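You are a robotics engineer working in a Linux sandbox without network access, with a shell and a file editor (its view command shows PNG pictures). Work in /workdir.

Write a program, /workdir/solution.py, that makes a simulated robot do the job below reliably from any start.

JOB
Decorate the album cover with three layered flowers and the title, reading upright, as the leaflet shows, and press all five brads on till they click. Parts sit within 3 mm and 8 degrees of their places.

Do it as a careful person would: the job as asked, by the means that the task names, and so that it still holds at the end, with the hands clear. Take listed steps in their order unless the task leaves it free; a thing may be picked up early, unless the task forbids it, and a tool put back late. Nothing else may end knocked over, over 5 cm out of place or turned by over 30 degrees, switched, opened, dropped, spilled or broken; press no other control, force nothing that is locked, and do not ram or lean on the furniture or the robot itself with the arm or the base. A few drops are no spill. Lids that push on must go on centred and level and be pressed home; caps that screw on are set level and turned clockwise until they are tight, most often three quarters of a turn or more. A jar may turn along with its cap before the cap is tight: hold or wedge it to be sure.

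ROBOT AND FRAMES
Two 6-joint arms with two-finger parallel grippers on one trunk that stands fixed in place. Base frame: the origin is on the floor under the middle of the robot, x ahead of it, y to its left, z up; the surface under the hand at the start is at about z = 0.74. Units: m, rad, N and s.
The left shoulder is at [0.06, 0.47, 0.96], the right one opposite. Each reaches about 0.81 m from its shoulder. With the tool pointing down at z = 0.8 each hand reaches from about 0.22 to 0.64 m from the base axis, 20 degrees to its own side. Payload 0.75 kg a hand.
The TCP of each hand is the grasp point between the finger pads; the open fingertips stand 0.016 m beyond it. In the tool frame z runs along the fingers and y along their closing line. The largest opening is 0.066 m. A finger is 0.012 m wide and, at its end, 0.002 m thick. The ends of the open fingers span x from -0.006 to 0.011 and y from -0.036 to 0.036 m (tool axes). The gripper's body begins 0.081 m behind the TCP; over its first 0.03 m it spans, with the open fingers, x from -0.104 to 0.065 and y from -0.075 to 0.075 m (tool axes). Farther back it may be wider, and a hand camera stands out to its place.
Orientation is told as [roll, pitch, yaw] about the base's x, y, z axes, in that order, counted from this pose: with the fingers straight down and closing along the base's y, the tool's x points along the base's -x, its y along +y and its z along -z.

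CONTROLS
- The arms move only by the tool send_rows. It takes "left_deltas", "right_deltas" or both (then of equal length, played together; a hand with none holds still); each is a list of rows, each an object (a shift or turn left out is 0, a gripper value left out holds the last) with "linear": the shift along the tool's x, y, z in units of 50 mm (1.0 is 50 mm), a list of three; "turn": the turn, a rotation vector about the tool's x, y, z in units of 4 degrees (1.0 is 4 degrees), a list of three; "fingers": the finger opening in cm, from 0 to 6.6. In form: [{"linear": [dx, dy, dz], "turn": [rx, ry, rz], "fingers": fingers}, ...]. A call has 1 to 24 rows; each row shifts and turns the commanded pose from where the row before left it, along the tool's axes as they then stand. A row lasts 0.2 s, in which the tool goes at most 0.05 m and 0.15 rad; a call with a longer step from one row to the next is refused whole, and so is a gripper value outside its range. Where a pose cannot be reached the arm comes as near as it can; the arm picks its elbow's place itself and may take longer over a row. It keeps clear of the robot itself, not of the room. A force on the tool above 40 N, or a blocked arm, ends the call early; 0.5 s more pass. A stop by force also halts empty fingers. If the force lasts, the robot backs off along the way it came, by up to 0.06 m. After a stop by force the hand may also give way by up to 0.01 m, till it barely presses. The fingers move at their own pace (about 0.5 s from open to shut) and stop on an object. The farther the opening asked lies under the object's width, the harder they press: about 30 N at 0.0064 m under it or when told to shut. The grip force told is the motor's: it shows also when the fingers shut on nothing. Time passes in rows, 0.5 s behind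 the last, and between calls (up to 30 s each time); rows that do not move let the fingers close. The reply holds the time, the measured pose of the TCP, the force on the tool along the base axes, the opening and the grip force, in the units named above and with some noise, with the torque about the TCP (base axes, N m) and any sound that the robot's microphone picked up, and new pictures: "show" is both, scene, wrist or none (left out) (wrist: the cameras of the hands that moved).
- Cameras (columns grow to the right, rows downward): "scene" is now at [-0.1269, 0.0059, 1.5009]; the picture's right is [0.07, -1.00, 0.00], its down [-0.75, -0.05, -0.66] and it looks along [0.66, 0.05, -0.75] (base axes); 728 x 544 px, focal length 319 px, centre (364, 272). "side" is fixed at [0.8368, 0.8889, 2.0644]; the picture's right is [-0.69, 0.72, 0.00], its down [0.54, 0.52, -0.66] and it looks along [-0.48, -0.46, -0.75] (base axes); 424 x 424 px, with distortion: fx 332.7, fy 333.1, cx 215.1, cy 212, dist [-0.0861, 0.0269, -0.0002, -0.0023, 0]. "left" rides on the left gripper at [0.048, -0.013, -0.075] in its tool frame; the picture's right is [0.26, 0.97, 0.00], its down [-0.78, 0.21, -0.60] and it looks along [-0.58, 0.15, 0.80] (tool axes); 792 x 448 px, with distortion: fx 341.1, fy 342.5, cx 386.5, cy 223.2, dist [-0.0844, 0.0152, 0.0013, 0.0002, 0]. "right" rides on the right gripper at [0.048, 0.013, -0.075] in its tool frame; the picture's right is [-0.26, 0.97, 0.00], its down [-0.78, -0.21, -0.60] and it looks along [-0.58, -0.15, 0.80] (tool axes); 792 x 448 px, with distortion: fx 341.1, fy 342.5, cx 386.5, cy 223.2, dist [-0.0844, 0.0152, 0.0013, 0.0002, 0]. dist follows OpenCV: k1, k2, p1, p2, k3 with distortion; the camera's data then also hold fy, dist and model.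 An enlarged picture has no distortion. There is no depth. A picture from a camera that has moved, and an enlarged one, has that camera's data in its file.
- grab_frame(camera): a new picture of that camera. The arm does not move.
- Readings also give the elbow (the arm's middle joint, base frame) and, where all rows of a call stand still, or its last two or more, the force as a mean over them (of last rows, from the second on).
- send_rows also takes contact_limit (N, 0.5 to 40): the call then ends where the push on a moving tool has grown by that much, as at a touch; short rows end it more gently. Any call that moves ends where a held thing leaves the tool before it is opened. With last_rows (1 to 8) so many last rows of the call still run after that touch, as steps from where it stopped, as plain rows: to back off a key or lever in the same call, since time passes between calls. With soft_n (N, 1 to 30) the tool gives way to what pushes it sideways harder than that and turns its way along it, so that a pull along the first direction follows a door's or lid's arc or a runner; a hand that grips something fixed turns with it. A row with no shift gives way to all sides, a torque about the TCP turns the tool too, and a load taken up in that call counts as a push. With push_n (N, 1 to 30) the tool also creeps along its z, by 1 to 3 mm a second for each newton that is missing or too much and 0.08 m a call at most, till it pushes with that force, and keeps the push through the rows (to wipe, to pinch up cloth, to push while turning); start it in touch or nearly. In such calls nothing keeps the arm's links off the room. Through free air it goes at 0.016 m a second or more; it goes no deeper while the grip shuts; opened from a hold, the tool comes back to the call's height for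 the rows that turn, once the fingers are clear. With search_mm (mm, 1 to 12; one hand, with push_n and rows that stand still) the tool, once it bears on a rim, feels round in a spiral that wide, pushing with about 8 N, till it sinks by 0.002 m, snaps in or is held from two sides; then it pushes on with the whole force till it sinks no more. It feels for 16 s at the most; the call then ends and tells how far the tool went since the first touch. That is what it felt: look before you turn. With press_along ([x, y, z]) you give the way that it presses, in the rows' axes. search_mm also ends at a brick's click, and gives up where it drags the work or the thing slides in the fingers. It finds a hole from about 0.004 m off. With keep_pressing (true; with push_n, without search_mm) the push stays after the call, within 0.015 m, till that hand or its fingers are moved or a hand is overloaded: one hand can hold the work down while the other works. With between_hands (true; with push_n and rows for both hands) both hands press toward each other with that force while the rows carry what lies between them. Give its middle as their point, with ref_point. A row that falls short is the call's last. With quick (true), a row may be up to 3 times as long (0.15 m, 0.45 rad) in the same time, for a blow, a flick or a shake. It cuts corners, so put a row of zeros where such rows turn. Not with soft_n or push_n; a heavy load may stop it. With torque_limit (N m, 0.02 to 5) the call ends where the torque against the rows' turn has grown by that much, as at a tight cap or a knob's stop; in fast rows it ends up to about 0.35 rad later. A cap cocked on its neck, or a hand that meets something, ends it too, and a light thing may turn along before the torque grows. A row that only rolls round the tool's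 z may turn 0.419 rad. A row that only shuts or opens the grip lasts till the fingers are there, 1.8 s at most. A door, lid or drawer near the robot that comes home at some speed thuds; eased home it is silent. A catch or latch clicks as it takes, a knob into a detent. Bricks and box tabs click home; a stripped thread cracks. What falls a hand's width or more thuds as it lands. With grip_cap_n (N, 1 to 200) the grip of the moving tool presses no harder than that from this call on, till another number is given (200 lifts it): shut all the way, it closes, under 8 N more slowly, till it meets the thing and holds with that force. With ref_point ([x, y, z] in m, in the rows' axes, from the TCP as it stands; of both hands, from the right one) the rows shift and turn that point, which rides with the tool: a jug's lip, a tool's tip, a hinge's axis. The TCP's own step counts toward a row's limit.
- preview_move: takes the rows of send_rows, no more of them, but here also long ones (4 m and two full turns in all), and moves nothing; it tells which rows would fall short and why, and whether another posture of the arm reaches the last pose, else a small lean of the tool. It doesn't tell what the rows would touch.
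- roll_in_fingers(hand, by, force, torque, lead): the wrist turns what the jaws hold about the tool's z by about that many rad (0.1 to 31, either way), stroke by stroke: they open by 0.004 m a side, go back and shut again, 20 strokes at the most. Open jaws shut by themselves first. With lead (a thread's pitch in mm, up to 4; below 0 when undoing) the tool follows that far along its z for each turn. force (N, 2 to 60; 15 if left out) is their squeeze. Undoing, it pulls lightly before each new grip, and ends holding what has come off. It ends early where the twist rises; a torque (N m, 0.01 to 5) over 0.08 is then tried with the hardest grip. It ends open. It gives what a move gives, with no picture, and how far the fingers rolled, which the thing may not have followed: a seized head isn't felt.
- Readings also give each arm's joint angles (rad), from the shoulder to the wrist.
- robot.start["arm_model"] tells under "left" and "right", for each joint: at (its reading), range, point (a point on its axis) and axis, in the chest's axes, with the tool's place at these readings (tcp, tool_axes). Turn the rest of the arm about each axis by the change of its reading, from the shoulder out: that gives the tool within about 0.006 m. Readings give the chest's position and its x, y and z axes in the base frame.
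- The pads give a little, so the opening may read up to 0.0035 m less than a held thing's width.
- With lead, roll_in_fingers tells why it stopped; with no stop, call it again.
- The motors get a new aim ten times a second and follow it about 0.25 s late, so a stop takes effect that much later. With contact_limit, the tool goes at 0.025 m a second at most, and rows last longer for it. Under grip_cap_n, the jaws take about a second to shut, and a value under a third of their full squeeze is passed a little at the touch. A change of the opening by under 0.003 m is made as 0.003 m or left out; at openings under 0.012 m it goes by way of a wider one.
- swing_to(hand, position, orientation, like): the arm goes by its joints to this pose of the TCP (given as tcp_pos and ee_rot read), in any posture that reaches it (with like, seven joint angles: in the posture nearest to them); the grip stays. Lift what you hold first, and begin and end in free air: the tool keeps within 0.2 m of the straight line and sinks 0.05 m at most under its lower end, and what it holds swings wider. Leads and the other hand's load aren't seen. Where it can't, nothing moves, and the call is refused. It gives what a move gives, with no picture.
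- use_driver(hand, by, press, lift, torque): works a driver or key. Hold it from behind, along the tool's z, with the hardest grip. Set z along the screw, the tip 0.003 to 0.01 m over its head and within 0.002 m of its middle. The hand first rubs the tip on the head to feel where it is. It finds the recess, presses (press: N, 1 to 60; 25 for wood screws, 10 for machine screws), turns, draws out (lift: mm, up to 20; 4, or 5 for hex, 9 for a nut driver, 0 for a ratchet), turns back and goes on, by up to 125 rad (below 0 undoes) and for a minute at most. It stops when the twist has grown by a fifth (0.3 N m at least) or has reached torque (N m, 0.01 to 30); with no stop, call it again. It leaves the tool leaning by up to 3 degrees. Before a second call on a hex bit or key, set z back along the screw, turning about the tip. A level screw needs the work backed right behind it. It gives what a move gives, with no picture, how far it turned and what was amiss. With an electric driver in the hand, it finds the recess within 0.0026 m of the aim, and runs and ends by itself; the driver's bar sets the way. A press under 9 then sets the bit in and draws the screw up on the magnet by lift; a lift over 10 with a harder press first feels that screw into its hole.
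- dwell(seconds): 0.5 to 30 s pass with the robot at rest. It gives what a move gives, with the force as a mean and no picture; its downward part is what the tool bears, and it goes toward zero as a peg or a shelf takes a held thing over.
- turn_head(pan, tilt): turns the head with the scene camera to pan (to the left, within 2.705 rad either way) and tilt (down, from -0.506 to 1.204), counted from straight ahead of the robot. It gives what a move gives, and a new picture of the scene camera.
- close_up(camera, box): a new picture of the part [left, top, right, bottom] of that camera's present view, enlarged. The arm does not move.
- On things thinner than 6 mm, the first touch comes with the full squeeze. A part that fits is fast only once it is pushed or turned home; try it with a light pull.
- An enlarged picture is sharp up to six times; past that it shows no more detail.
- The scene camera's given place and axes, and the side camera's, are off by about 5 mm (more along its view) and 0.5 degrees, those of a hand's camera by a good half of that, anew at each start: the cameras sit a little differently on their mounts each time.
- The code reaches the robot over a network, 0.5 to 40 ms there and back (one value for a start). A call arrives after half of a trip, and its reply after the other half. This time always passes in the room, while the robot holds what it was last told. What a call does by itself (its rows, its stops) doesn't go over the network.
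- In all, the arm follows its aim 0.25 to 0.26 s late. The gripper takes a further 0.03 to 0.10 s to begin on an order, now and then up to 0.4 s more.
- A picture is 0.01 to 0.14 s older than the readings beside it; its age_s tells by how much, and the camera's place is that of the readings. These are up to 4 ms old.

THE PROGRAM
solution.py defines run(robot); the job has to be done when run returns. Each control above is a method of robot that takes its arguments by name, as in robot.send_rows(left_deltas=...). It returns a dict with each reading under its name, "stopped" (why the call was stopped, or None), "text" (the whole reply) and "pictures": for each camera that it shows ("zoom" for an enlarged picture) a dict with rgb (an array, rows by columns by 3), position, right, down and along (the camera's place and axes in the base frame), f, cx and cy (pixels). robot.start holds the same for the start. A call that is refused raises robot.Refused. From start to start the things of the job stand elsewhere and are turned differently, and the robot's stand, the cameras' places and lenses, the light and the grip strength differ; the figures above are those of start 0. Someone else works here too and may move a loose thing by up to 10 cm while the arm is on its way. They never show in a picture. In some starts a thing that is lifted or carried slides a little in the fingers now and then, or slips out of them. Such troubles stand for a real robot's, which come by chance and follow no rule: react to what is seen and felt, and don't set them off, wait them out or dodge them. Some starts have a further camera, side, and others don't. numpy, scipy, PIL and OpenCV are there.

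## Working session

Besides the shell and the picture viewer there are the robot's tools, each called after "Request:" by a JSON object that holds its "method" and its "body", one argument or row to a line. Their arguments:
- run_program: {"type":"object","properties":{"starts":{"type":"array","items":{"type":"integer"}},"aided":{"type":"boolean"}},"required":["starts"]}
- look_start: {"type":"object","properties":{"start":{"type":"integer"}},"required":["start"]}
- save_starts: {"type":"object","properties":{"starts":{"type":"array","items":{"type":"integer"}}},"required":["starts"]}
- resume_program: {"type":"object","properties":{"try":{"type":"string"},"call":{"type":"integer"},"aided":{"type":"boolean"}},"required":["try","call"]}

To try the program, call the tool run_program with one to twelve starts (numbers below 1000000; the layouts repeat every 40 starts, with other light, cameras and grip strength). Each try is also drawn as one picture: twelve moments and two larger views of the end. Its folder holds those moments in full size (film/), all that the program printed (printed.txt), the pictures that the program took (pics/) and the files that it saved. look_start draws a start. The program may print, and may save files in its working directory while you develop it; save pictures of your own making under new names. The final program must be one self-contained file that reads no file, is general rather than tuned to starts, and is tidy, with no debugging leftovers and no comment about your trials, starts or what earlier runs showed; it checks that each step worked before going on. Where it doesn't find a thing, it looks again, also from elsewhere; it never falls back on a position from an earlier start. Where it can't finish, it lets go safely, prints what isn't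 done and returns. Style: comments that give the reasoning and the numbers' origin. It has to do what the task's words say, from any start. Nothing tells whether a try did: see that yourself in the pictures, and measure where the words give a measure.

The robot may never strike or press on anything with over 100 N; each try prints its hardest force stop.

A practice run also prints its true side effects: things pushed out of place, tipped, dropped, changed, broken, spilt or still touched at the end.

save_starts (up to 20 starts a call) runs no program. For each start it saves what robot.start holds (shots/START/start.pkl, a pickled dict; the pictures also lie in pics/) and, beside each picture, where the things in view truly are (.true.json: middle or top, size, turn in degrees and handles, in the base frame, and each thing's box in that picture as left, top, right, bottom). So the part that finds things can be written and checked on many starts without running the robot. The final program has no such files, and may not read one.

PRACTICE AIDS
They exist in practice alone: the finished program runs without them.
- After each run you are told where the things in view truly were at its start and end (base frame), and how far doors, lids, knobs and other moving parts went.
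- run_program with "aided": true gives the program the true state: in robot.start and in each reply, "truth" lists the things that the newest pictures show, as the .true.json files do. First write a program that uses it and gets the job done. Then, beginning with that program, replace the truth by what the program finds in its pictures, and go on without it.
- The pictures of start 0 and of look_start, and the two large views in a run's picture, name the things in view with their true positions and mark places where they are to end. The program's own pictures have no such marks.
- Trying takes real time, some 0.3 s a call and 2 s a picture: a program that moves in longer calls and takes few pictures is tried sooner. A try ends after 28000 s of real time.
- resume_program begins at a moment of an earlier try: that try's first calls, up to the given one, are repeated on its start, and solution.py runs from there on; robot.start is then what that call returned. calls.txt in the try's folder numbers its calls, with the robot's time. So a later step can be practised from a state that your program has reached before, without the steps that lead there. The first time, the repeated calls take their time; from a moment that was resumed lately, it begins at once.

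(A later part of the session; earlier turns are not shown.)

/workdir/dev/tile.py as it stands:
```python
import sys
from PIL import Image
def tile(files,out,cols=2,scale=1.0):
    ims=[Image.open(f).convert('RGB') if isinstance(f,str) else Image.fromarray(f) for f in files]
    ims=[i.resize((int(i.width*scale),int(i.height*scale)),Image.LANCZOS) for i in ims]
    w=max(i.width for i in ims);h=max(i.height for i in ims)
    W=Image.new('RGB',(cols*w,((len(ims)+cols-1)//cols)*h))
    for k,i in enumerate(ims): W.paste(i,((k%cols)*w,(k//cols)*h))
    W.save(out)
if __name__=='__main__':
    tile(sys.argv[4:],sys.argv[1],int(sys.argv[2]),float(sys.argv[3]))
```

Request:
{"method": "run_program", "body": {
  "starts": [101,61,75,78,68,73,50,40,65,51],
  "aided": true
}}

```text
start 101: the program ran to its end; ended at 373 s after 153 calls; force stops 0; side effects: none; picture: runs/023_start101/film.png
truly, at the start (base frame, m): large paper rosette middle [0.545, 0.245, 0.772], turned -90.0 degrees; large paper rosette middle [0.365, 0.245, 0.772], turned -90.0 degrees; large paper rosette middle [0.455, 0.245, 0.772], turned -90.0 degrees; medium paper rosette middle [0.365, 0.155, 0.772], turned -90.0 degrees; medium paper rosette middle [0.455, 0.155, 0.772], turned -90.0 degrees; medium paper rosette middle [0.545, 0.155, 0.772], turned -90.0 degrees; small paper rosette middle [0.455, -0.27, 0.772], turned -90.0 degrees; small paper rosette middle [0.545, -0.27, 0.772], turned -90.0 degrees; small paper rosette middle [0.365, -0.27, 0.772], turned -90.0 degrees; title plate middle [0.35, -0.02, 0.77], turned -90.0 degrees; copper brad middle [0.386, -0.146, 0.763], turned 154.0 degrees; copper brad middle [0.645, -0.092, 0.745], turned 61.0 degrees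; copper brad middle [0.344, -0.347, 0.763], turned -1.0 degrees; copper brad middle [0.338, -0.121, 0.763], turned 106.0 degrees; copper brad middle [0.647, -0.295, 0.745], turned -112.0 degrees; cover project board middle [0.465, -0.02, 0.757], turned -90.0 degrees
truly, at the end (base frame, m): large paper rosette middle [0.545, 0.245, 0.772], turned -90.0 degrees; large paper rosette middle [0.365, 0.245, 0.772], turned -90.0 degrees; large paper rosette middle [0.455, 0.245, 0.772], turned -90.0 degrees; medium paper rosette middle [0.365, 0.155, 0.772], turned -90.0 degrees; medium paper rosette middle [0.455, 0.155, 0.772], turned -90.0 degrees; medium paper rosette middle [0.545, 0.155, 0.772], turned -90.0 degrees; small paper rosette middle [0.455, -0.27, 0.772], turned -90.0 degrees; small paper rosette middle [0.545, -0.27, 0.772], turned -90.0 degrees; small paper rosette middle [0.365, -0.27, 0.772], turned -90.0 degrees; title plate middle [0.35, -0.02, 0.77], turned -90.0 degrees; copper brad middle [0.386, -0.146, 0.763], turned 154.0 degrees; copper brad middle [0.645, -0.092, 0.745], turned 61.0 degrees; copper brad middle [0.344, -0.347, 0.763], turned -1.0 degrees; copper brad middle [0.338, -0.121, 0.763], turned 107.0 degrees; cloth middle [0.674, 0.483, 0.746], its own corners [[0.536, 0.585, 0.743], [0.535, 0.378, 0.745], [0.825, 0.403, 0.741], [0.812, 0.541, 0.741]], 59% lying open
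move right 20.1 [ 182.1 -275.5  -13. ] 2 tilt 18.0 18.0 False
move right 14.2 [  17.7 -289.1    5. ] 2 tilt 40.0 -48.0 False
move right 8.8 [  16.8 -286.6    7. ] 1 tilt 40.0 -48.0 False
OK [-121.   82.    5.]
trouble no hand gets at the brad 5
trouble no hand gets at the brad 5
trouble no hand gets at the brad 5
trouble no hand gets at the brad 5
trouble no hand gets at the brad 5
trouble no hand gets at the brad 5
real 871 cpu 172 {'swing_to': [7, 29], 'turn_head+pic': [1, 4], 'close_up+pic': [24, 24], 'send_rows': [94, 362], 'send_rows+pic': [27, 66]}

start 61: the program ran to its end; ended at 395 s after 159 calls; force stops 0; side effects: none; picture: runs/023_start61/film.png
truly, at the start (base frame, m): large paper rosette middle [0.545, 0.245, 0.772], turned -90.0 degrees; large paper rosette middle [0.365, 0.245, 0.772], turned -90.0 degrees; large paper rosette middle [0.455, 0.245, 0.772], turned -90.0 degrees; medium paper rosette middle [0.365, 0.155, 0.772], turned -90.0 degrees; medium paper rosette middle [0.455, 0.155, 0.772], turned -90.0 degrees; medium paper rosette middle [0.545, 0.155, 0.772], turned -90.0 degrees; small paper rosette middle [0.455, -0.27, 0.772], turned -90.0 degrees; small paper rosette middle [0.545, -0.27, 0.772], turned -90.0 degrees; small paper rosette middle [0.365, -0.27, 0.772], turned -90.0 degrees; title plate middle [0.35, -0.02, 0.77], turned -90.0 degrees; copper brad middle [0.386, -0.146, 0.763], turned 154.0 degrees; copper brad middle [0.645, -0.092, 0.745], turned 61.0 degrees; copper brad middle [0.344, -0.347, 0.763], turned -1.0 degrees; copper brad middle [0.338, -0.121, 0.763], turned 106.0 degrees; copper brad middle [0.647, -0.295, 0.745], turned -112.0 degrees; cover project board middle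 [0.465, -0.02, 0.757], turned -90.0 degrees
truly, at the end (base frame, m): large paper rosette middle [0.545, 0.245, 0.772], turned -90.0 degrees; large paper rosette middle [0.365, 0.245, 0.772], turned -90.0 degrees; large paper rosette middle [0.455, 0.245, 0.772], turned -90.0 degrees; medium paper rosette middle [0.365, 0.155, 0.772], turned -90.0 degrees; medium paper rosette middle [0.455, 0.155, 0.772], turned -90.0 degrees; medium paper rosette middle [0.545, 0.155, 0.772], turned -90.0 degrees; small paper rosette middle [0.455, -0.27, 0.772], turned -90.0 degrees; small paper rosette middle [0.545, -0.27, 0.772], turned -90.0 degrees; small paper rosette middle [0.365, -0.27, 0.772], turned -90.0 degrees; title plate middle [0.35, -0.02, 0.77], turned -90.0 degrees; copper brad middle [0.645, -0.092, 0.745], turned 61.0 degrees; copper brad middle [0.344, -0.347, 0.763], turned -1.0 degrees; copper brad middle [0.338, -0.121, 0.763], turned 106.0 degrees; copper brad middle [0.427, 0.003, 0.766], turned -25.0 degrees; cloth middle [0.674, 0.483, 0.746], its own corners [[0.536, 0.585, 0.743], [0.535, 0.378, 0.745], [0.825, 0.403, 0.741], [0.812, 0.541, 0.741]], 59% lying open
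move right 19.6 [ 182.  -275.4  -13. ] 2 tilt 18.0 18.0 False
move left 13.8 [-39.3  20.8   8. ] 2 tilt 40.0 -48.0 False
move left 8.9 [-47.3 213.4   7. ] 1 tilt 40.0 -48.0 False
OK [-37.7  23.4   8. ]
trouble no hand gets at the brad 5
trouble no hand gets at the brad 5
trouble no hand gets at the brad 5
trouble no hand gets at the brad 5
trouble no hand gets at the brad 5
trouble no hand gets at the brad 5
real 848 cpu 171 {'swing_to': [9, 37], 'turn_head+pic': [1, 3], 'close_up+pic': [24, 23], 'send_rows': [98, 391], 'send_rows+pic': [27, 68]}

start 75: the program ran to its end; ended at 203 s after 84 calls; force stops 0; side effects: none; picture: runs/023_start75/film.png
truly, at the start (base frame, m): large paper rosette middle [0.545, 0.245, 0.772], turned -90.0 degrees; large paper rosette middle [0.365, 0.245, 0.772], turned -90.0 degrees; large paper rosette middle [0.455, 0.245, 0.772], turned -90.0 degrees; medium paper rosette middle [0.365, 0.155, 0.772], turned -90.0 degrees; medium paper rosette middle [0.455, 0.155, 0.772], turned -90.0 degrees; medium paper rosette middle [0.545, 0.155, 0.772], turned -90.0 degrees; small paper rosette middle [0.455, -0.27, 0.772], turned -90.0 degrees; small paper rosette middle [0.545, -0.27, 0.772], turned -90.0 degrees; small paper rosette middle [0.365, -0.27, 0.772], turned -90.0 degrees; title plate middle [0.35, -0.02, 0.77], turned -90.0 degrees; copper brad middle [0.318, -0.243, 0.763], turned 129.0 degrees; copper brad middle [0.646, -0.121, 0.745], turned -132.0 degrees; copper brad middle [0.38, -0.235, 0.763], turned 0.0 degrees; copper brad middle [0.337, -0.168, 0.763], turned 149.0 degrees; copper brad middle [0.304, -0.131, 0.763], turned 129.0 degrees; cover project board middle [0.465,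 -0.02, 0.757], turned -90.0 degrees
truly, at the end (base frame, m): large paper rosette middle [0.545, 0.245, 0.772], turned -90.0 degrees; large paper rosette middle [0.365, 0.245, 0.772], turned -90.0 degrees; large paper rosette middle [0.455, 0.245, 0.772], turned -90.0 degrees; medium paper rosette middle [0.365, 0.155, 0.772], turned -90.0 degrees; medium paper rosette middle [0.455, 0.155, 0.772], turned -90.0 degrees; medium paper rosette middle [0.545, 0.155, 0.772], turned -90.0 degrees; small paper rosette middle [0.455, -0.27, 0.772], turned -90.0 degrees; small paper rosette middle [0.545, -0.27, 0.772], turned -90.0 degrees; small paper rosette middle [0.365, -0.27, 0.772], turned -90.0 degrees; title plate middle [0.35, -0.02, 0.77], turned -90.0 degrees; copper brad middle [0.318, -0.243, 0.763], turned 129.0 degrees; copper brad middle [0.38, -0.235, 0.763], turned 0.0 degrees; copper brad middle [0.337, -0.168, 0.763], turned 150.0 degrees; copper brad middle [0.304, -0.131, 0.763], turned 129.0 degrees; cloth middle [0.674, 0.483, 0.746], its own corners [[0.536, 0.585, 0.743], [0.535, 0.378, 0.745], [0.825, 0.403, 0.741], [0.812, 0.541, 0.741]], 59% lying open
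move right 18.4 [ 181.1 -100.7  -13. ] 0 tilt -33.0 -33.0 False
OK [-121.1   76.7    5. ]
real 590 cpu 104 {'swing_to': [6, 25], 'turn_head+pic': [1, 3], 'close_up+pic': [18, 19], 'send_rows': [47, 186], 'send_rows+pic': [12, 33]}

start 78: the program ran to its end; ended at 225 s after 99 calls; force stops 0; side effects: none; picture: runs/023_start78/film.png
truly, at the start (base frame, m): large paper rosette middle [0.545, 0.245, 0.772], turned -90.0 degrees; large paper rosette middle [0.365, 0.245, 0.772], turned -90.0 degrees; large paper rosette middle [0.455, 0.245, 0.772], turned -90.0 degrees; medium paper rosette middle [0.365, 0.155, 0.772], turned -90.0 degrees; medium paper rosette middle [0.455, 0.155, 0.772], turned -90.0 degrees; medium paper rosette middle [0.545, 0.155, 0.772], turned -90.0 degrees; small paper rosette middle [0.455, -0.27, 0.772], turned -90.0 degrees; small paper rosette middle [0.545, -0.27, 0.772], turned -90.0 degrees; small paper rosette middle [0.365, -0.27, 0.772], turned -90.0 degrees; title plate middle [0.35, -0.02, 0.77], turned -90.0 degrees; copper brad middle [0.308, -0.085, 0.763], turned -61.0 degrees; copper brad middle [0.355, -0.294, 0.763], turned 85.0 degrees; copper brad middle [0.647, -0.092, 0.745], turned 4.0 degrees; copper brad middle [0.618, -0.308, 0.763], turned 125.0 degrees; copper brad middle [0.463, -0.237, 0.763], turned -42.0 degrees; cover project board middle [0.465, -0.02, 0.757], turned -90.0 degrees
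truly, at the end (base frame, m): large paper rosette middle [0.545, 0.245, 0.772], turned -90.0 degrees; large paper rosette middle [0.365, 0.245, 0.772], turned -90.0 degrees; large paper rosette middle [0.455, 0.245, 0.772], turned -90.0 degrees; medium paper rosette middle [0.365, 0.155, 0.772], turned -90.0 degrees; medium paper rosette middle [0.455, 0.155, 0.772], turned -90.0 degrees; medium paper rosette middle [0.545, 0.155, 0.772], turned -90.0 degrees; small paper rosette middle [0.455, -0.27, 0.772], turned -90.0 degrees; small paper rosette middle [0.545, -0.27, 0.772], turned -90.0 degrees; small paper rosette middle [0.365, -0.27, 0.772], turned -90.0 degrees; title plate middle [0.35, -0.02, 0.77], turned -90.0 degrees; copper brad middle [0.308, -0.085, 0.763], turned -61.0 degrees; copper brad middle [0.355, -0.294, 0.763], turned 85.0 degrees; copper brad middle [0.618, -0.308, 0.763], turned 125.0 degrees; copper brad middle [0.463, -0.237, 0.763], turned -42.0 degrees; cloth middle [0.674, 0.483, 0.746], its own corners [[0.536, 0.585, 0.743], [0.535, 0.378, 0.745], [0.825, 0.403, 0.741], [0.812, 0.541, 0.741]], 59% lying open
move right 28.6 [182.2 -71.5 -13. ] 0 tilt -36.0 -36.0 False
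OK [-123.1   77.6    5. ]
real 595 cpu 106 {'swing_to': [6, 26], 'turn_head+pic': [1, 3], 'close_up+pic': [18, 18], 'send_rows': [60, 225], 'send_rows+pic': [14, 39]}

start 68: the program ran to its end; ended at 155 s after 73 calls; force stops 0; side effects: none; picture: runs/023_start68/film.png
truly, at the start (base frame, m): large paper rosette middle [0.545, 0.295, 0.772], turned -90.0 degrees; large paper rosette middle [0.365, 0.295, 0.772], turned -90.0 degrees; large paper rosette middle [0.455, 0.295, 0.772], turned -90.0 degrees; medium paper rosette middle [0.365, 0.205, 0.772], turned -90.0 degrees; medium paper rosette middle [0.455, 0.205, 0.772], turned -90.0 degrees; medium paper rosette middle [0.545, 0.205, 0.772], turned -90.0 degrees; small paper rosette middle [0.455, -0.22, 0.772], turned -90.0 degrees; small paper rosette middle [0.545, -0.22, 0.772], turned -90.0 degrees; small paper rosette middle [0.365, -0.22, 0.772], turned -90.0 degrees; title plate middle [0.35, 0.03, 0.77], turned -90.0 degrees; copper brad middle [0.464, -0.106, 0.763], turned -115.0 degrees; cover project board middle [0.465, 0.03, 0.757], turned -90.0 degrees; fern album cover middle [0.505, 0.03, 0.769], turned -90.0 degrees
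truly, at the end (base frame, m): large paper rosette middle [0.545, 0.295, 0.772], turned -90.0 degrees; large paper rosette middle [0.365, 0.295, 0.772], turned -90.0 degrees; large paper rosette middle [0.455, 0.295, 0.772], turned -90.0 degrees; medium paper rosette middle [0.365, 0.205, 0.772], turned -90.0 degrees; medium paper rosette middle [0.455, 0.205, 0.772], turned -90.0 degrees; medium paper rosette middle [0.545, 0.205, 0.772], turned -90.0 degrees; small paper rosette middle [0.455, -0.22, 0.772], turned -90.0 degrees; small paper rosette middle [0.545, -0.22, 0.772], turned -90.0 degrees; small paper rosette middle [0.365, -0.22, 0.772], turned -90.0 degrees; title plate middle [0.35, 0.03, 0.77], turned -90.0 degrees; copper brad middle [0.606, -0.243, 0.763], turned 96.0 degrees; copper brad middle [0.464, -0.106, 0.763], turned -115.0 degrees; copper brad middle [0.343, -0.054, 0.763], turned 75.0 degrees; copper brad middle [0.59, -0.117, 0.763], turned 27.0 degrees; copper brad middle [0.532, -0.098, 0.763], turned -142.0 degrees; cloth middle [0.674, 0.533, 0.746], its own corners [[0.536, 0.635, 0.743], [0.535, 0.428, 0.745], [0.825, 0.453, 0.741], [0.812, 0.591, 0.741]], 59% lying open
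move right 22.0 [ 173.  -229.9  -13. ] 0 tilt -21.0 -21.0 False
OK [-122.2  -83.5    5. ]
real 399 cpu 55 {'swing_to': [5, 19], 'turn_head+pic': [1, 3], 'close_up+pic': [12, 13], 'send_rows': [44, 166], 'send_rows+pic': [11, 39]}

start 73: the program ran to its end; ended at 200 s after 82 calls; force stops 0; side effects: none; picture: runs/023_start73/film.png
truly, at the start (base frame, m): large paper rosette middle [0.495, 0.245, 0.772], turned -90.0 degrees; large paper rosette middle [0.315, 0.245, 0.772], turned -90.0 degrees; large paper rosette middle [0.405, 0.245, 0.772], turned -90.0 degrees; medium paper rosette middle [0.315, 0.155, 0.772], turned -90.0 degrees; medium paper rosette middle [0.405, 0.155, 0.772], turned -90.0 degrees; medium paper rosette middle [0.495, 0.155, 0.772], turned -90.0 degrees; small paper rosette middle [0.405, -0.27, 0.772], turned -90.0 degrees; small paper rosette middle [0.495, -0.27, 0.772], turned -90.0 degrees; small paper rosette middle [0.315, -0.27, 0.772], turned -90.0 degrees; title plate middle [0.3, -0.02, 0.77], turned -90.0 degrees; copper brad middle [0.478, -0.246, 0.763], turned -55.0 degrees; copper brad middle [0.279, -0.173, 0.763], turned -173.0 degrees; copper brad middle [0.283, -0.108, 0.763], turned -126.0 degrees; copper brad middle [0.588, -0.149, 0.745], turned 89.0 degrees; copper brad middle [0.543, -0.255, 0.763], turned -141.0 degrees; fern album cover middle [0.455, -0.02, 0.769], turned -90.0 degrees
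truly, at the end (base frame, m): large paper rosette middle [0.495, 0.245, 0.772], turned -90.0 degrees; large paper rosette middle [0.315, 0.245, 0.772], turned -90.0 degrees; large paper rosette middle [0.405, 0.245, 0.772], turned -90.0 degrees; medium paper rosette middle [0.315, 0.155, 0.772], turned -90.0 degrees; medium paper rosette middle [0.405, 0.155, 0.772], turned -90.0 degrees; medium paper rosette middle [0.495, 0.155, 0.772], turned -90.0 degrees; small paper rosette middle [0.405, -0.27, 0.772], turned -90.0 degrees; small paper rosette middle [0.495, -0.27, 0.772], turned -90.0 degrees; small paper rosette middle [0.315, -0.27, 0.772], turned -90.0 degrees; title plate middle [0.3, -0.02, 0.77], turned -90.0 degrees; copper brad middle [0.478, -0.246, 0.763], turned -55.0 degrees; copper brad middle [0.279, -0.173, 0.763], turned -173.0 degrees; copper brad middle [0.543, -0.255, 0.763], turned -141.0 degrees; cloth middle [0.624, 0.483, 0.746], its own corners [[0.486, 0.585, 0.743], [0.485, 0.378, 0.745], [0.775, 0.403, 0.741], [0.762, 0.541, 0.741]], 59% lying open
move right 20.1 [ 172.9 -128.8  -13. ] 0 tilt -21.0 -21.0 False
OK [-42.2  18.2   8. ]
real 561 cpu 100 {'swing_to': [6, 25], 'turn_head+pic': [1, 3], 'close_up+pic': [18, 20], 'send_rows': [45, 180], 'send_rows+pic': [12, 33]}

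start 50: the program ran to its end; ended at 223 s after 85 calls; force stops 0; side effects: none; picture: runs/023_start50/film.png
truly, at the start (base frame, m): large paper rosette middle [0.495, 0.195, 0.772], turned -90.0 degrees; large paper rosette middle [0.315, 0.195, 0.772], turned -90.0 degrees; large paper rosette middle [0.405, 0.195, 0.772], turned -90.0 degrees; medium paper rosette middle [0.315, 0.105, 0.772], turned -90.0 degrees; medium paper rosette middle [0.405, 0.105, 0.772], turned -90.0 degrees; medium paper rosette middle [0.495, 0.105, 0.772], turned -90.0 degrees; small paper rosette middle [0.405, -0.32, 0.772], turned -90.0 degrees; small paper rosette middle [0.495, -0.32, 0.772], turned -90.0 degrees; small paper rosette middle [0.315, -0.32, 0.772], turned -90.0 degrees; title plate middle [0.3, -0.07, 0.77], turned -90.0 degrees; copper brad middle [0.567, -0.198, 0.763], turned 37.0 degrees; copper brad middle [0.334, -0.279, 0.763], turned 167.0 degrees; copper brad middle [0.577, -0.279, 0.763], turned -143.0 degrees; fern album cover middle [0.455, -0.07, 0.769], turned -90.0 degrees; cover project board middle [0.415, -0.07, 0.757], turned -90.0 degrees; flower cover leaflet middle [0.742, -0.152, 0.873], turned -90.0 degrees
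truly, at the end (base frame, m): large paper rosette middle [0.495, 0.195, 0.772], turned -90.0 degrees; large paper rosette middle [0.315, 0.195, 0.772], turned -90.0 degrees; large paper rosette middle [0.405, 0.195, 0.772], turned -90.0 degrees; medium paper rosette middle [0.315, 0.105, 0.772], turned -90.0 degrees; medium paper rosette middle [0.405, 0.105, 0.772], turned -90.0 degrees; medium paper rosette middle [0.495, 0.105, 0.772], turned -90.0 degrees; small paper rosette middle [0.405, -0.32, 0.772], turned -90.0 degrees; small paper rosette middle [0.495, -0.32, 0.772], turned -90.0 degrees; small paper rosette middle [0.315, -0.32, 0.772], turned -90.0 degrees; title plate middle [0.3, -0.07, 0.77], turned -90.0 degrees; copper brad middle [0.567, -0.198, 0.763], turned 37.0 degrees; copper brad middle [0.264, -0.2, 0.763], turned 18.0 degrees; copper brad middle [0.441, -0.221, 0.763], turned -59.0 degrees; copper brad middle [0.577, -0.279, 0.763], turned -143.0 degrees; cloth middle [0.624, 0.433, 0.746], its own corners [[0.486, 0.535, 0.743], [0.485, 0.328, 0.745], [0.775, 0.353, 0.741], [0.761, 0.492, 0.741]], 59% lying open; cover project board middle [0.415, -0.07, 0.757], turned -90.0 degrees
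move right 13.2 [178.1 -55.9 -13. ] 0 tilt -27.0 -27.0 False
OK [  25.8 -150.7    5. ]
real 585 cpu 103 {'swing_to': [6, 23], 'turn_head+pic': [1, 3], 'close_up+pic': [18, 18], 'send_rows': [46, 225], 'send_rows+pic': [14, 41]}

start 40: the program ran to its end; ended at 225 s after 115 calls; force stops 0; side effects: none; picture: runs/023_start40/film.png
truly, at the start (base frame, m): large paper rosette middle [0.545, 0.295, 0.772], turned -90.0 degrees; large paper rosette middle [0.365, 0.295, 0.772], turned -90.0 degrees; large paper rosette middle [0.455, 0.295, 0.772], turned -90.0 degrees; medium paper rosette middle [0.365, 0.205, 0.772], turned -90.0 degrees; medium paper rosette middle [0.455, 0.205, 0.772], turned -90.0 degrees; medium paper rosette middle [0.545, 0.205, 0.772], turned -90.0 degrees; small paper rosette middle [0.455, -0.22, 0.772], turned -90.0 degrees; small paper rosette middle [0.545, -0.22, 0.772], turned -90.0 degrees; small paper rosette middle [0.365, -0.22, 0.772], turned -90.0 degrees; title plate middle [0.35, 0.03, 0.77], turned -90.0 degrees; copper brad middle [0.448, -0.151, 0.763], turned 9.0 degrees; copper brad middle [0.649, -0.185, 0.745], turned 51.0 degrees; copper brad middle [0.323, -0.156, 0.763], turned -159.0 degrees; copper brad middle [0.392, -0.179, 0.763], turned 116.0 degrees; copper brad middle [0.577, -0.156, 0.763], turned -54.0 degrees; cover project board middle [0.465, 0.03, 0.757], turned -90.0 degrees
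truly, at the end (base frame, m): large paper rosette middle [0.545, 0.295, 0.772], turned -90.0 degrees; large paper rosette middle [0.365, 0.295, 0.772], turned -90.0 degrees; large paper rosette middle [0.455, 0.295, 0.772], turned -90.0 degrees; medium paper rosette middle [0.365, 0.205, 0.772], turned -90.0 degrees; medium paper rosette middle [0.455, 0.205, 0.772], turned -90.0 degrees; medium paper rosette middle [0.545, 0.205, 0.772], turned -90.0 degrees; small paper rosette middle [0.455, -0.22, 0.772], turned -90.0 degrees; small paper rosette middle [0.545, -0.22, 0.772], turned -90.0 degrees; small paper rosette middle [0.365, -0.22, 0.772], turned -90.0 degrees; title plate middle [0.35, 0.03, 0.77], turned -90.0 degrees; copper brad middle [0.448, -0.151, 0.763], turned 9.0 degrees; copper brad middle [0.362, -0.139, 0.763], turned 145.0 degrees; copper brad middle [0.323, -0.156, 0.763], turned -159.0 degrees; copper brad middle [0.392, -0.179, 0.763], turned 116.0 degrees; copper brad middle [0.577, -0.156, 0.763], turned -54.0 degrees; cloth middle [0.674, 0.533, 0.746], its own corners [[0.536, 0.635, 0.743], [0.535, 0.428, 0.745], [0.825, 0.453, 0.741], [0.812, 0.591, 0.741]], 59% lying open
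move right 10.7 [ 183.7 -214.8  -13. ] 0 tilt 24.0 24.0 True
move right 14.5 [-102.3 -170.8    5. ] 2 tilt 40.0 -48.0 False
move right 8.8 [-101.9 -167.6    7. ] 1 tilt 40.0 -48.0 False
OK [-102.8 -168.5    5. ]
real 590 cpu 63 {'swing_to': [5, 20], 'turn_head+pic': [1, 3], 'close_up+pic': [12, 11], 'send_rows': [82, 343], 'send_rows+pic': [15, 46]}

start 65: the program ran to its end; ended at 288 s after 123 calls; force stops 0; side effects: none; picture: runs/023_start65/film.png
truly, at the start (base frame, m): large paper rosette middle [0.495, 0.245, 0.772], turned -90.0 degrees; large paper rosette middle [0.315, 0.245, 0.772], turned -90.0 degrees; large paper rosette middle [0.405, 0.245, 0.772], turned -90.0 degrees; medium paper rosette middle [0.315, 0.155, 0.772], turned -90.0 degrees; medium paper rosette middle [0.405, 0.155, 0.772], turned -90.0 degrees; medium paper rosette middle [0.495, 0.155, 0.772], turned -90.0 degrees; small paper rosette middle [0.405, -0.27, 0.772], turned -90.0 degrees; small paper rosette middle [0.495, -0.27, 0.772], turned -90.0 degrees; small paper rosette middle [0.315, -0.27, 0.772], turned -90.0 degrees; title plate middle [0.3, -0.02, 0.77], turned -90.0 degrees; copper brad middle [0.597, -0.196, 0.745], turned 121.0 degrees; copper brad middle [0.341, -0.243, 0.763], turned 27.0 degrees; copper brad middle [0.472, -0.228, 0.763], turned 160.0 degrees; copper brad middle [0.325, -0.172, 0.763], turned 110.0 degrees; copper brad middle [0.273, -0.231, 0.763], turned 13.0 degrees; cover project board middle [0.415, -0.02, 0.757], turned -90.0 degrees
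truly, at the end (base frame, m): large paper rosette middle [0.495, 0.245, 0.772], turned -90.0 degrees; large paper rosette middle [0.315, 0.245, 0.772], turned -90.0 degrees; large paper rosette middle [0.405, 0.245, 0.772], turned -90.0 degrees; medium paper rosette middle [0.315, 0.155, 0.772], turned -90.0 degrees; medium paper rosette middle [0.405, 0.155, 0.772], turned -90.0 degrees; medium paper rosette middle [0.495, 0.155, 0.772], turned -90.0 degrees; small paper rosette middle [0.405, -0.27, 0.772], turned -90.0 degrees; small paper rosette middle [0.495, -0.27, 0.772], turned -90.0 degrees; small paper rosette middle [0.315, -0.27, 0.772], turned -90.0 degrees; title plate middle [0.3, -0.02, 0.77], turned -90.0 degrees; copper brad middle [0.485, -0.324, 0.763], turned -53.0 degrees; copper brad middle [0.341, -0.243, 0.763], turned 27.0 degrees; copper brad middle [0.472, -0.228, 0.763], turned 160.0 degrees; copper brad middle [0.325, -0.172, 0.763], turned 110.0 degrees; copper brad middle [0.273, -0.231, 0.763], turned 13.0 degrees; cloth middle [0.624, 0.483, 0.746], its own corners [[0.486, 0.585, 0.743], [0.485, 0.378, 0.745], [0.775, 0.403, 0.741], [0.762, 0.541, 0.741]], 59% lying open
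move right 19.2 [ 182.5 -175.5  -13. ] 2 tilt 15.0 15.0 False
move right 13.8 [-41.3  17.3   8. ] 2 tilt 40.0 -48.0 False
move right 8.8 [  65.4 -305.2    7. ] 1 tilt 40.0 -48.0 False
OK [  69.7 -303.7    5. ]
real 715 cpu 113 {'swing_to': [6, 26], 'turn_head+pic': [1, 4], 'close_up+pic': [18, 18], 'send_rows': [81, 317], 'send_rows+pic': [17, 48]}

start 51: the program ran to its end; ended at 231 s after 106 calls; force stops 0; side effects: none; picture: runs/023_start51/film.png
truly, at the start (base frame, m): large paper rosette middle [0.495, 0.295, 0.772], turned -90.0 degrees; large paper rosette middle [0.315, 0.295, 0.772], turned -90.0 degrees; large paper rosette middle [0.405, 0.295, 0.772], turned -90.0 degrees; medium paper rosette middle [0.315, 0.205, 0.772], turned -90.0 degrees; medium paper rosette middle [0.405, 0.205, 0.772], turned -90.0 degrees; medium paper rosette middle [0.495, 0.205, 0.772], turned -90.0 degrees; small paper rosette middle [0.405, -0.22, 0.772], turned -90.0 degrees; small paper rosette middle [0.495, -0.22, 0.772], turned -90.0 degrees; small paper rosette middle [0.315, -0.22, 0.772], turned -90.0 degrees; title plate middle [0.3, 0.03, 0.77], turned -90.0 degrees; copper brad middle [0.26, -0.217, 0.763], turned -103.0 degrees; copper brad middle [0.531, -0.125, 0.763], turned -84.0 degrees; copper brad middle [0.529, -0.165, 0.763], turned 124.0 degrees; copper brad middle [0.29, -0.073, 0.763], turned 17.0 degrees; copper brad middle [0.615, -0.117, 0.747], turned 46.0 degrees; cover project board middle [0.415, 0.03, 0.757], turned -90.0 degrees
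truly, at the end (base frame, m): large paper rosette middle [0.495, 0.295, 0.772], turned -90.0 degrees; large paper rosette middle [0.315, 0.295, 0.772], turned -90.0 degrees; large paper rosette middle [0.405, 0.295, 0.772], turned -90.0 degrees; medium paper rosette middle [0.315, 0.205, 0.772], turned -90.0 degrees; medium paper rosette middle [0.405, 0.205, 0.772], turned -90.0 degrees; medium paper rosette middle [0.495, 0.205, 0.772], turned -90.0 degrees; small paper rosette middle [0.405, -0.22, 0.772], turned -90.0 degrees; small paper rosette middle [0.495, -0.22, 0.772], turned -90.0 degrees; small paper rosette middle [0.315, -0.22, 0.772], turned -90.0 degrees; title plate middle [0.3, 0.03, 0.77], turned -90.0 degrees; copper brad middle [0.531, -0.125, 0.763], turned -84.0 degrees; copper brad middle [0.529, -0.165, 0.763], turned 124.0 degrees; copper brad middle [0.29, -0.073, 0.763], turned 17.0 degrees; copper brad middle [0.374, 0.002, 0.766], turned -138.0 degrees; cloth middle [0.624, 0.533, 0.746], its own corners [[0.486, 0.635, 0.743], [0.485, 0.428, 0.745], [0.775, 0.453, 0.741], [0.761, 0.592, 0.741]], 59% lying open
trouble the brad 5 is no longer where it was seen
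move right 13.1 [ 200.2 -147.1  -11. ] 1 tilt 24.0 24.0 False
move left 8.8 [-40.4 -33.7  10. ] 1 tilt 40.0 -48.0 False
OK [-42.  -27.8   8. ]
real 557 cpu 72 {'swing_to': [6, 26], 'turn_head+pic': [1, 3], 'close_up+pic': [12, 12], 'send_rows': [70, 245], 'send_rows+pic': [17, 45]}
```

```bash
cd /workdir/dev; cat env.py; cat t10.py
```

```text
import sys,glob,json,pickle,os,time
sys.path.insert(0,'/workdir/dev')
for _f in sorted(glob.glob('/workdir/src/*.py')): exec(compile(open(_f).read(),_f,'exec'))
def NOTE(*a,**k): NOTES.append((a,k))
NOTES=[]; View.index=None
from tile import tile
from plot import panel
from PIL import Image
np.set_printoptions(suppress=True,linewidth=200,precision=2)
def things(s):
    out=[]
    for f in glob.glob(f'/workdir/shots/{s%40}/pics/*.true.json'):
        for t in json.load(open(f))['things']:
            if 'centre' in t and not any(o['name']==t['name'] and o['centre']==t['centre'] for o in out): out.append(t)
    return out
def true_board(s): return np.r_[[t for t in things(s) if 'board' in t['name']][0]['centre'][:2],.758]*1000
class Run:
    def __init__(s,n):
        s.dir=sorted(glob.glob(f'/workdir/runs/{int(n):03d}_*'))[0] if '_' not in str(n) else '/workdir/runs/'+n
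        s.start=int(s.dir.split('start')[1]); s.log=pickle.load(open(s.dir+'/log.pkl','rb'))
        s.files=[f for f in sorted(glob.glob(s.dir+'/pics/*.png'),key=lambda f:(int(os.path.basename(f).split('_')[0]),f)) if not os.path.basename(f).startswith('000')]
        s.meta=[(p,d) for d in s.log if d['tag']=='call' for p in d['reply']['pictures'].values()]
    def __getitem__(s,tag): return [d for d in s.log if d['tag']==tag]
    def pic(s,i): return dict(s.meta[i][0],rgb=np.array(Image.open(s.files[i]).convert('RGB')))
    def truth(s,i): return s.meta[i][1]['reply'].get('truth')
def runs(a,b=None): return [Run(os.path.basename(d)) for d in sorted(glob.glob('/workdir/runs/*')) if a<=int(os.path.basename(d).split('_')[0])<=(b or a) and os.path.exists(d+'/log.pkl')]
def overlay(v,shape,pose,size=330,label='',extra=()):
    e=np.r_[shape.outline(v,pose),shape.inner]; uv=v.project(apply(pose,e[:,:3])); c=(uv.min(0)+uv.max(0))/2; k=size/((uv.max(0)-uv.min(0)).max()*1.25+16)
    g=np.stack(np.meshgrid(np.arange(size),np.arange(size)),-1); px=(g-size/2)/k+c
    im=(255*(v.at(px)/255)**.75).astype(np.uint8); im[(v.at(px,v.free)==0)&(g.sum(-1)%9==0)]=(0,0,200)
    p,n,sharp=nearest_edges(v,pose,e,.6)
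    for a,b,s in zip(uv,p,sharp):
        cv2.circle(im,tuple(((a-c)*k+size/2).round().astype(int).tolist()),1,(0,255,0) if s else (255,0,255),-1)
    for a in extra: cv2.drawMarker(im,tuple(((v.project(np.array(a,float))-c)*k+size/2).round().astype(int).tolist()),(0,255,255),0,8)
    cv2.putText(im,label,(3,12),0,.42,(255,255,255)); return im
def shape_of(name): return Brad() if 'brad' in name else Title() if 'title' in name else LAYERS[name.split()[0]]
def ht(T): return round(np.degrees(np.arctan2(T[0,1],-T[1,1]))),round(np.degrees(np.arcsin(T[2,0])))
def P(T): return np.r_[T[:3,3],np.degrees(yaw_of(T))].round(1)
def replay(r,upto=10**9):
    st=pickle.load(open(f'/workdir/shots/{r.start%40}/start.pkl','rb')); st=dict(st,**r['start'][0]['reply']); J=Job(type('F',(),{'start':st})); J.board=r['survey'][0]['B']; A={a.hand:a for a in J.arms}
    for a in J.arms: a.board=J.board
    for d in r.log:
        if d['call']>upto: break
        if d['tag']=='call' and 'left_tcp_pos' in d['reply']:
            for a in J.arms: a.take(d['reply'])
        if d['tag']=='look': A[d['hand']].sighted(d['cam'])
        if d['tag']=='toe': A[d['hand']].toe=d['toe']
    return J
from env import *
import sys
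def NOTE(*a,**k): pass
def fake(s):
    st=pickle.load(open(f'/workdir/shots/{s}/start.pkl','rb')); J=Job(type('F',(),{'start':st})); J.board=shift(*true_board(s))
    for a in J.arms: a.board=J.board; a.q=Arm.PARKED
    def fp(v,near,tip): p=shift(*near,3); J.posts.append(Block(p,0,0,2.5,tip)); return p
    J.find_post=fp; J.list_parts(None)
    P={f'{n} {c} rosette':(x,y,14.5) for n,y,cs in(('large',265,'white red yellow'),('medium',175,'pink orange brown'),('small',-250,'white teal yellow')) for x,c in zip((80,-10,-100),cs.split())}; P['title']=(-115,0,12)
    br=[t for t in things(s) if 'brad' in t['name']]
    if s==28: br.insert(0,{'centre':[.638,-.2,.745]})
    for p in J.parts:
        if p.name in P: p.pose=shift(*P[p.name])
        elif br: t=br.pop(); p.pose=shift(*(np.array(t['centre'])*1000-true_board(s)))@turn(Y,-np.radians(round(t.get('tilt',0)/90)*90))
        p.known=p.pose is not None
    return J
def ht(T):
    return round(np.degrees(np.arctan2(T[0,1],-T[1,1]))),round(np.degrees(np.arcsin(T[2,0]))),round(np.degrees(np.arcsin(T[2,1])))
if __name__=='__main__':
  for s in [int(a) for a in sys.argv[1:] if a[0]!='-']:
    J=fake(s); print('start',s,J.board[:2,3])
    for p in J.parts:
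        if p.pose is None: continue
        if '-b' in sys.argv and 'brad' not in p.name: p.done=True; p.pose=p.place; continue
        line=f'  {p.name:22s}{p.pose[:3,3]}'
        worst=0
        for k in range(9):
            t=time.time()
            try: m=next_move(p,J.arms,J.blocks(p))
            except Trouble as e: line+=' '+str(e); worst=99; break
            line+=f' | {m.cost:.1f} {m.arm.hand[0]} {ht(m.take)}>{ht(m.put)} {time.time()-t:.1f}s'; p.pose=m.station.pose if m.station else m.put@inv(m.take)@p.pose; m.arm.q=m.arm.joints_for(m.put)
            worst=max(worst,m.cost)
            if np.isinf(m.cost): break
            if not m.station: line+=' SLIDE'; worst=99
            elif m.station.final: line+=f' z{p.pose[2,3]}'; break
            line+=str(p.pose[:2,3])
        p.done=True; p.pose=p.place
        if worst>12: print(line)
```

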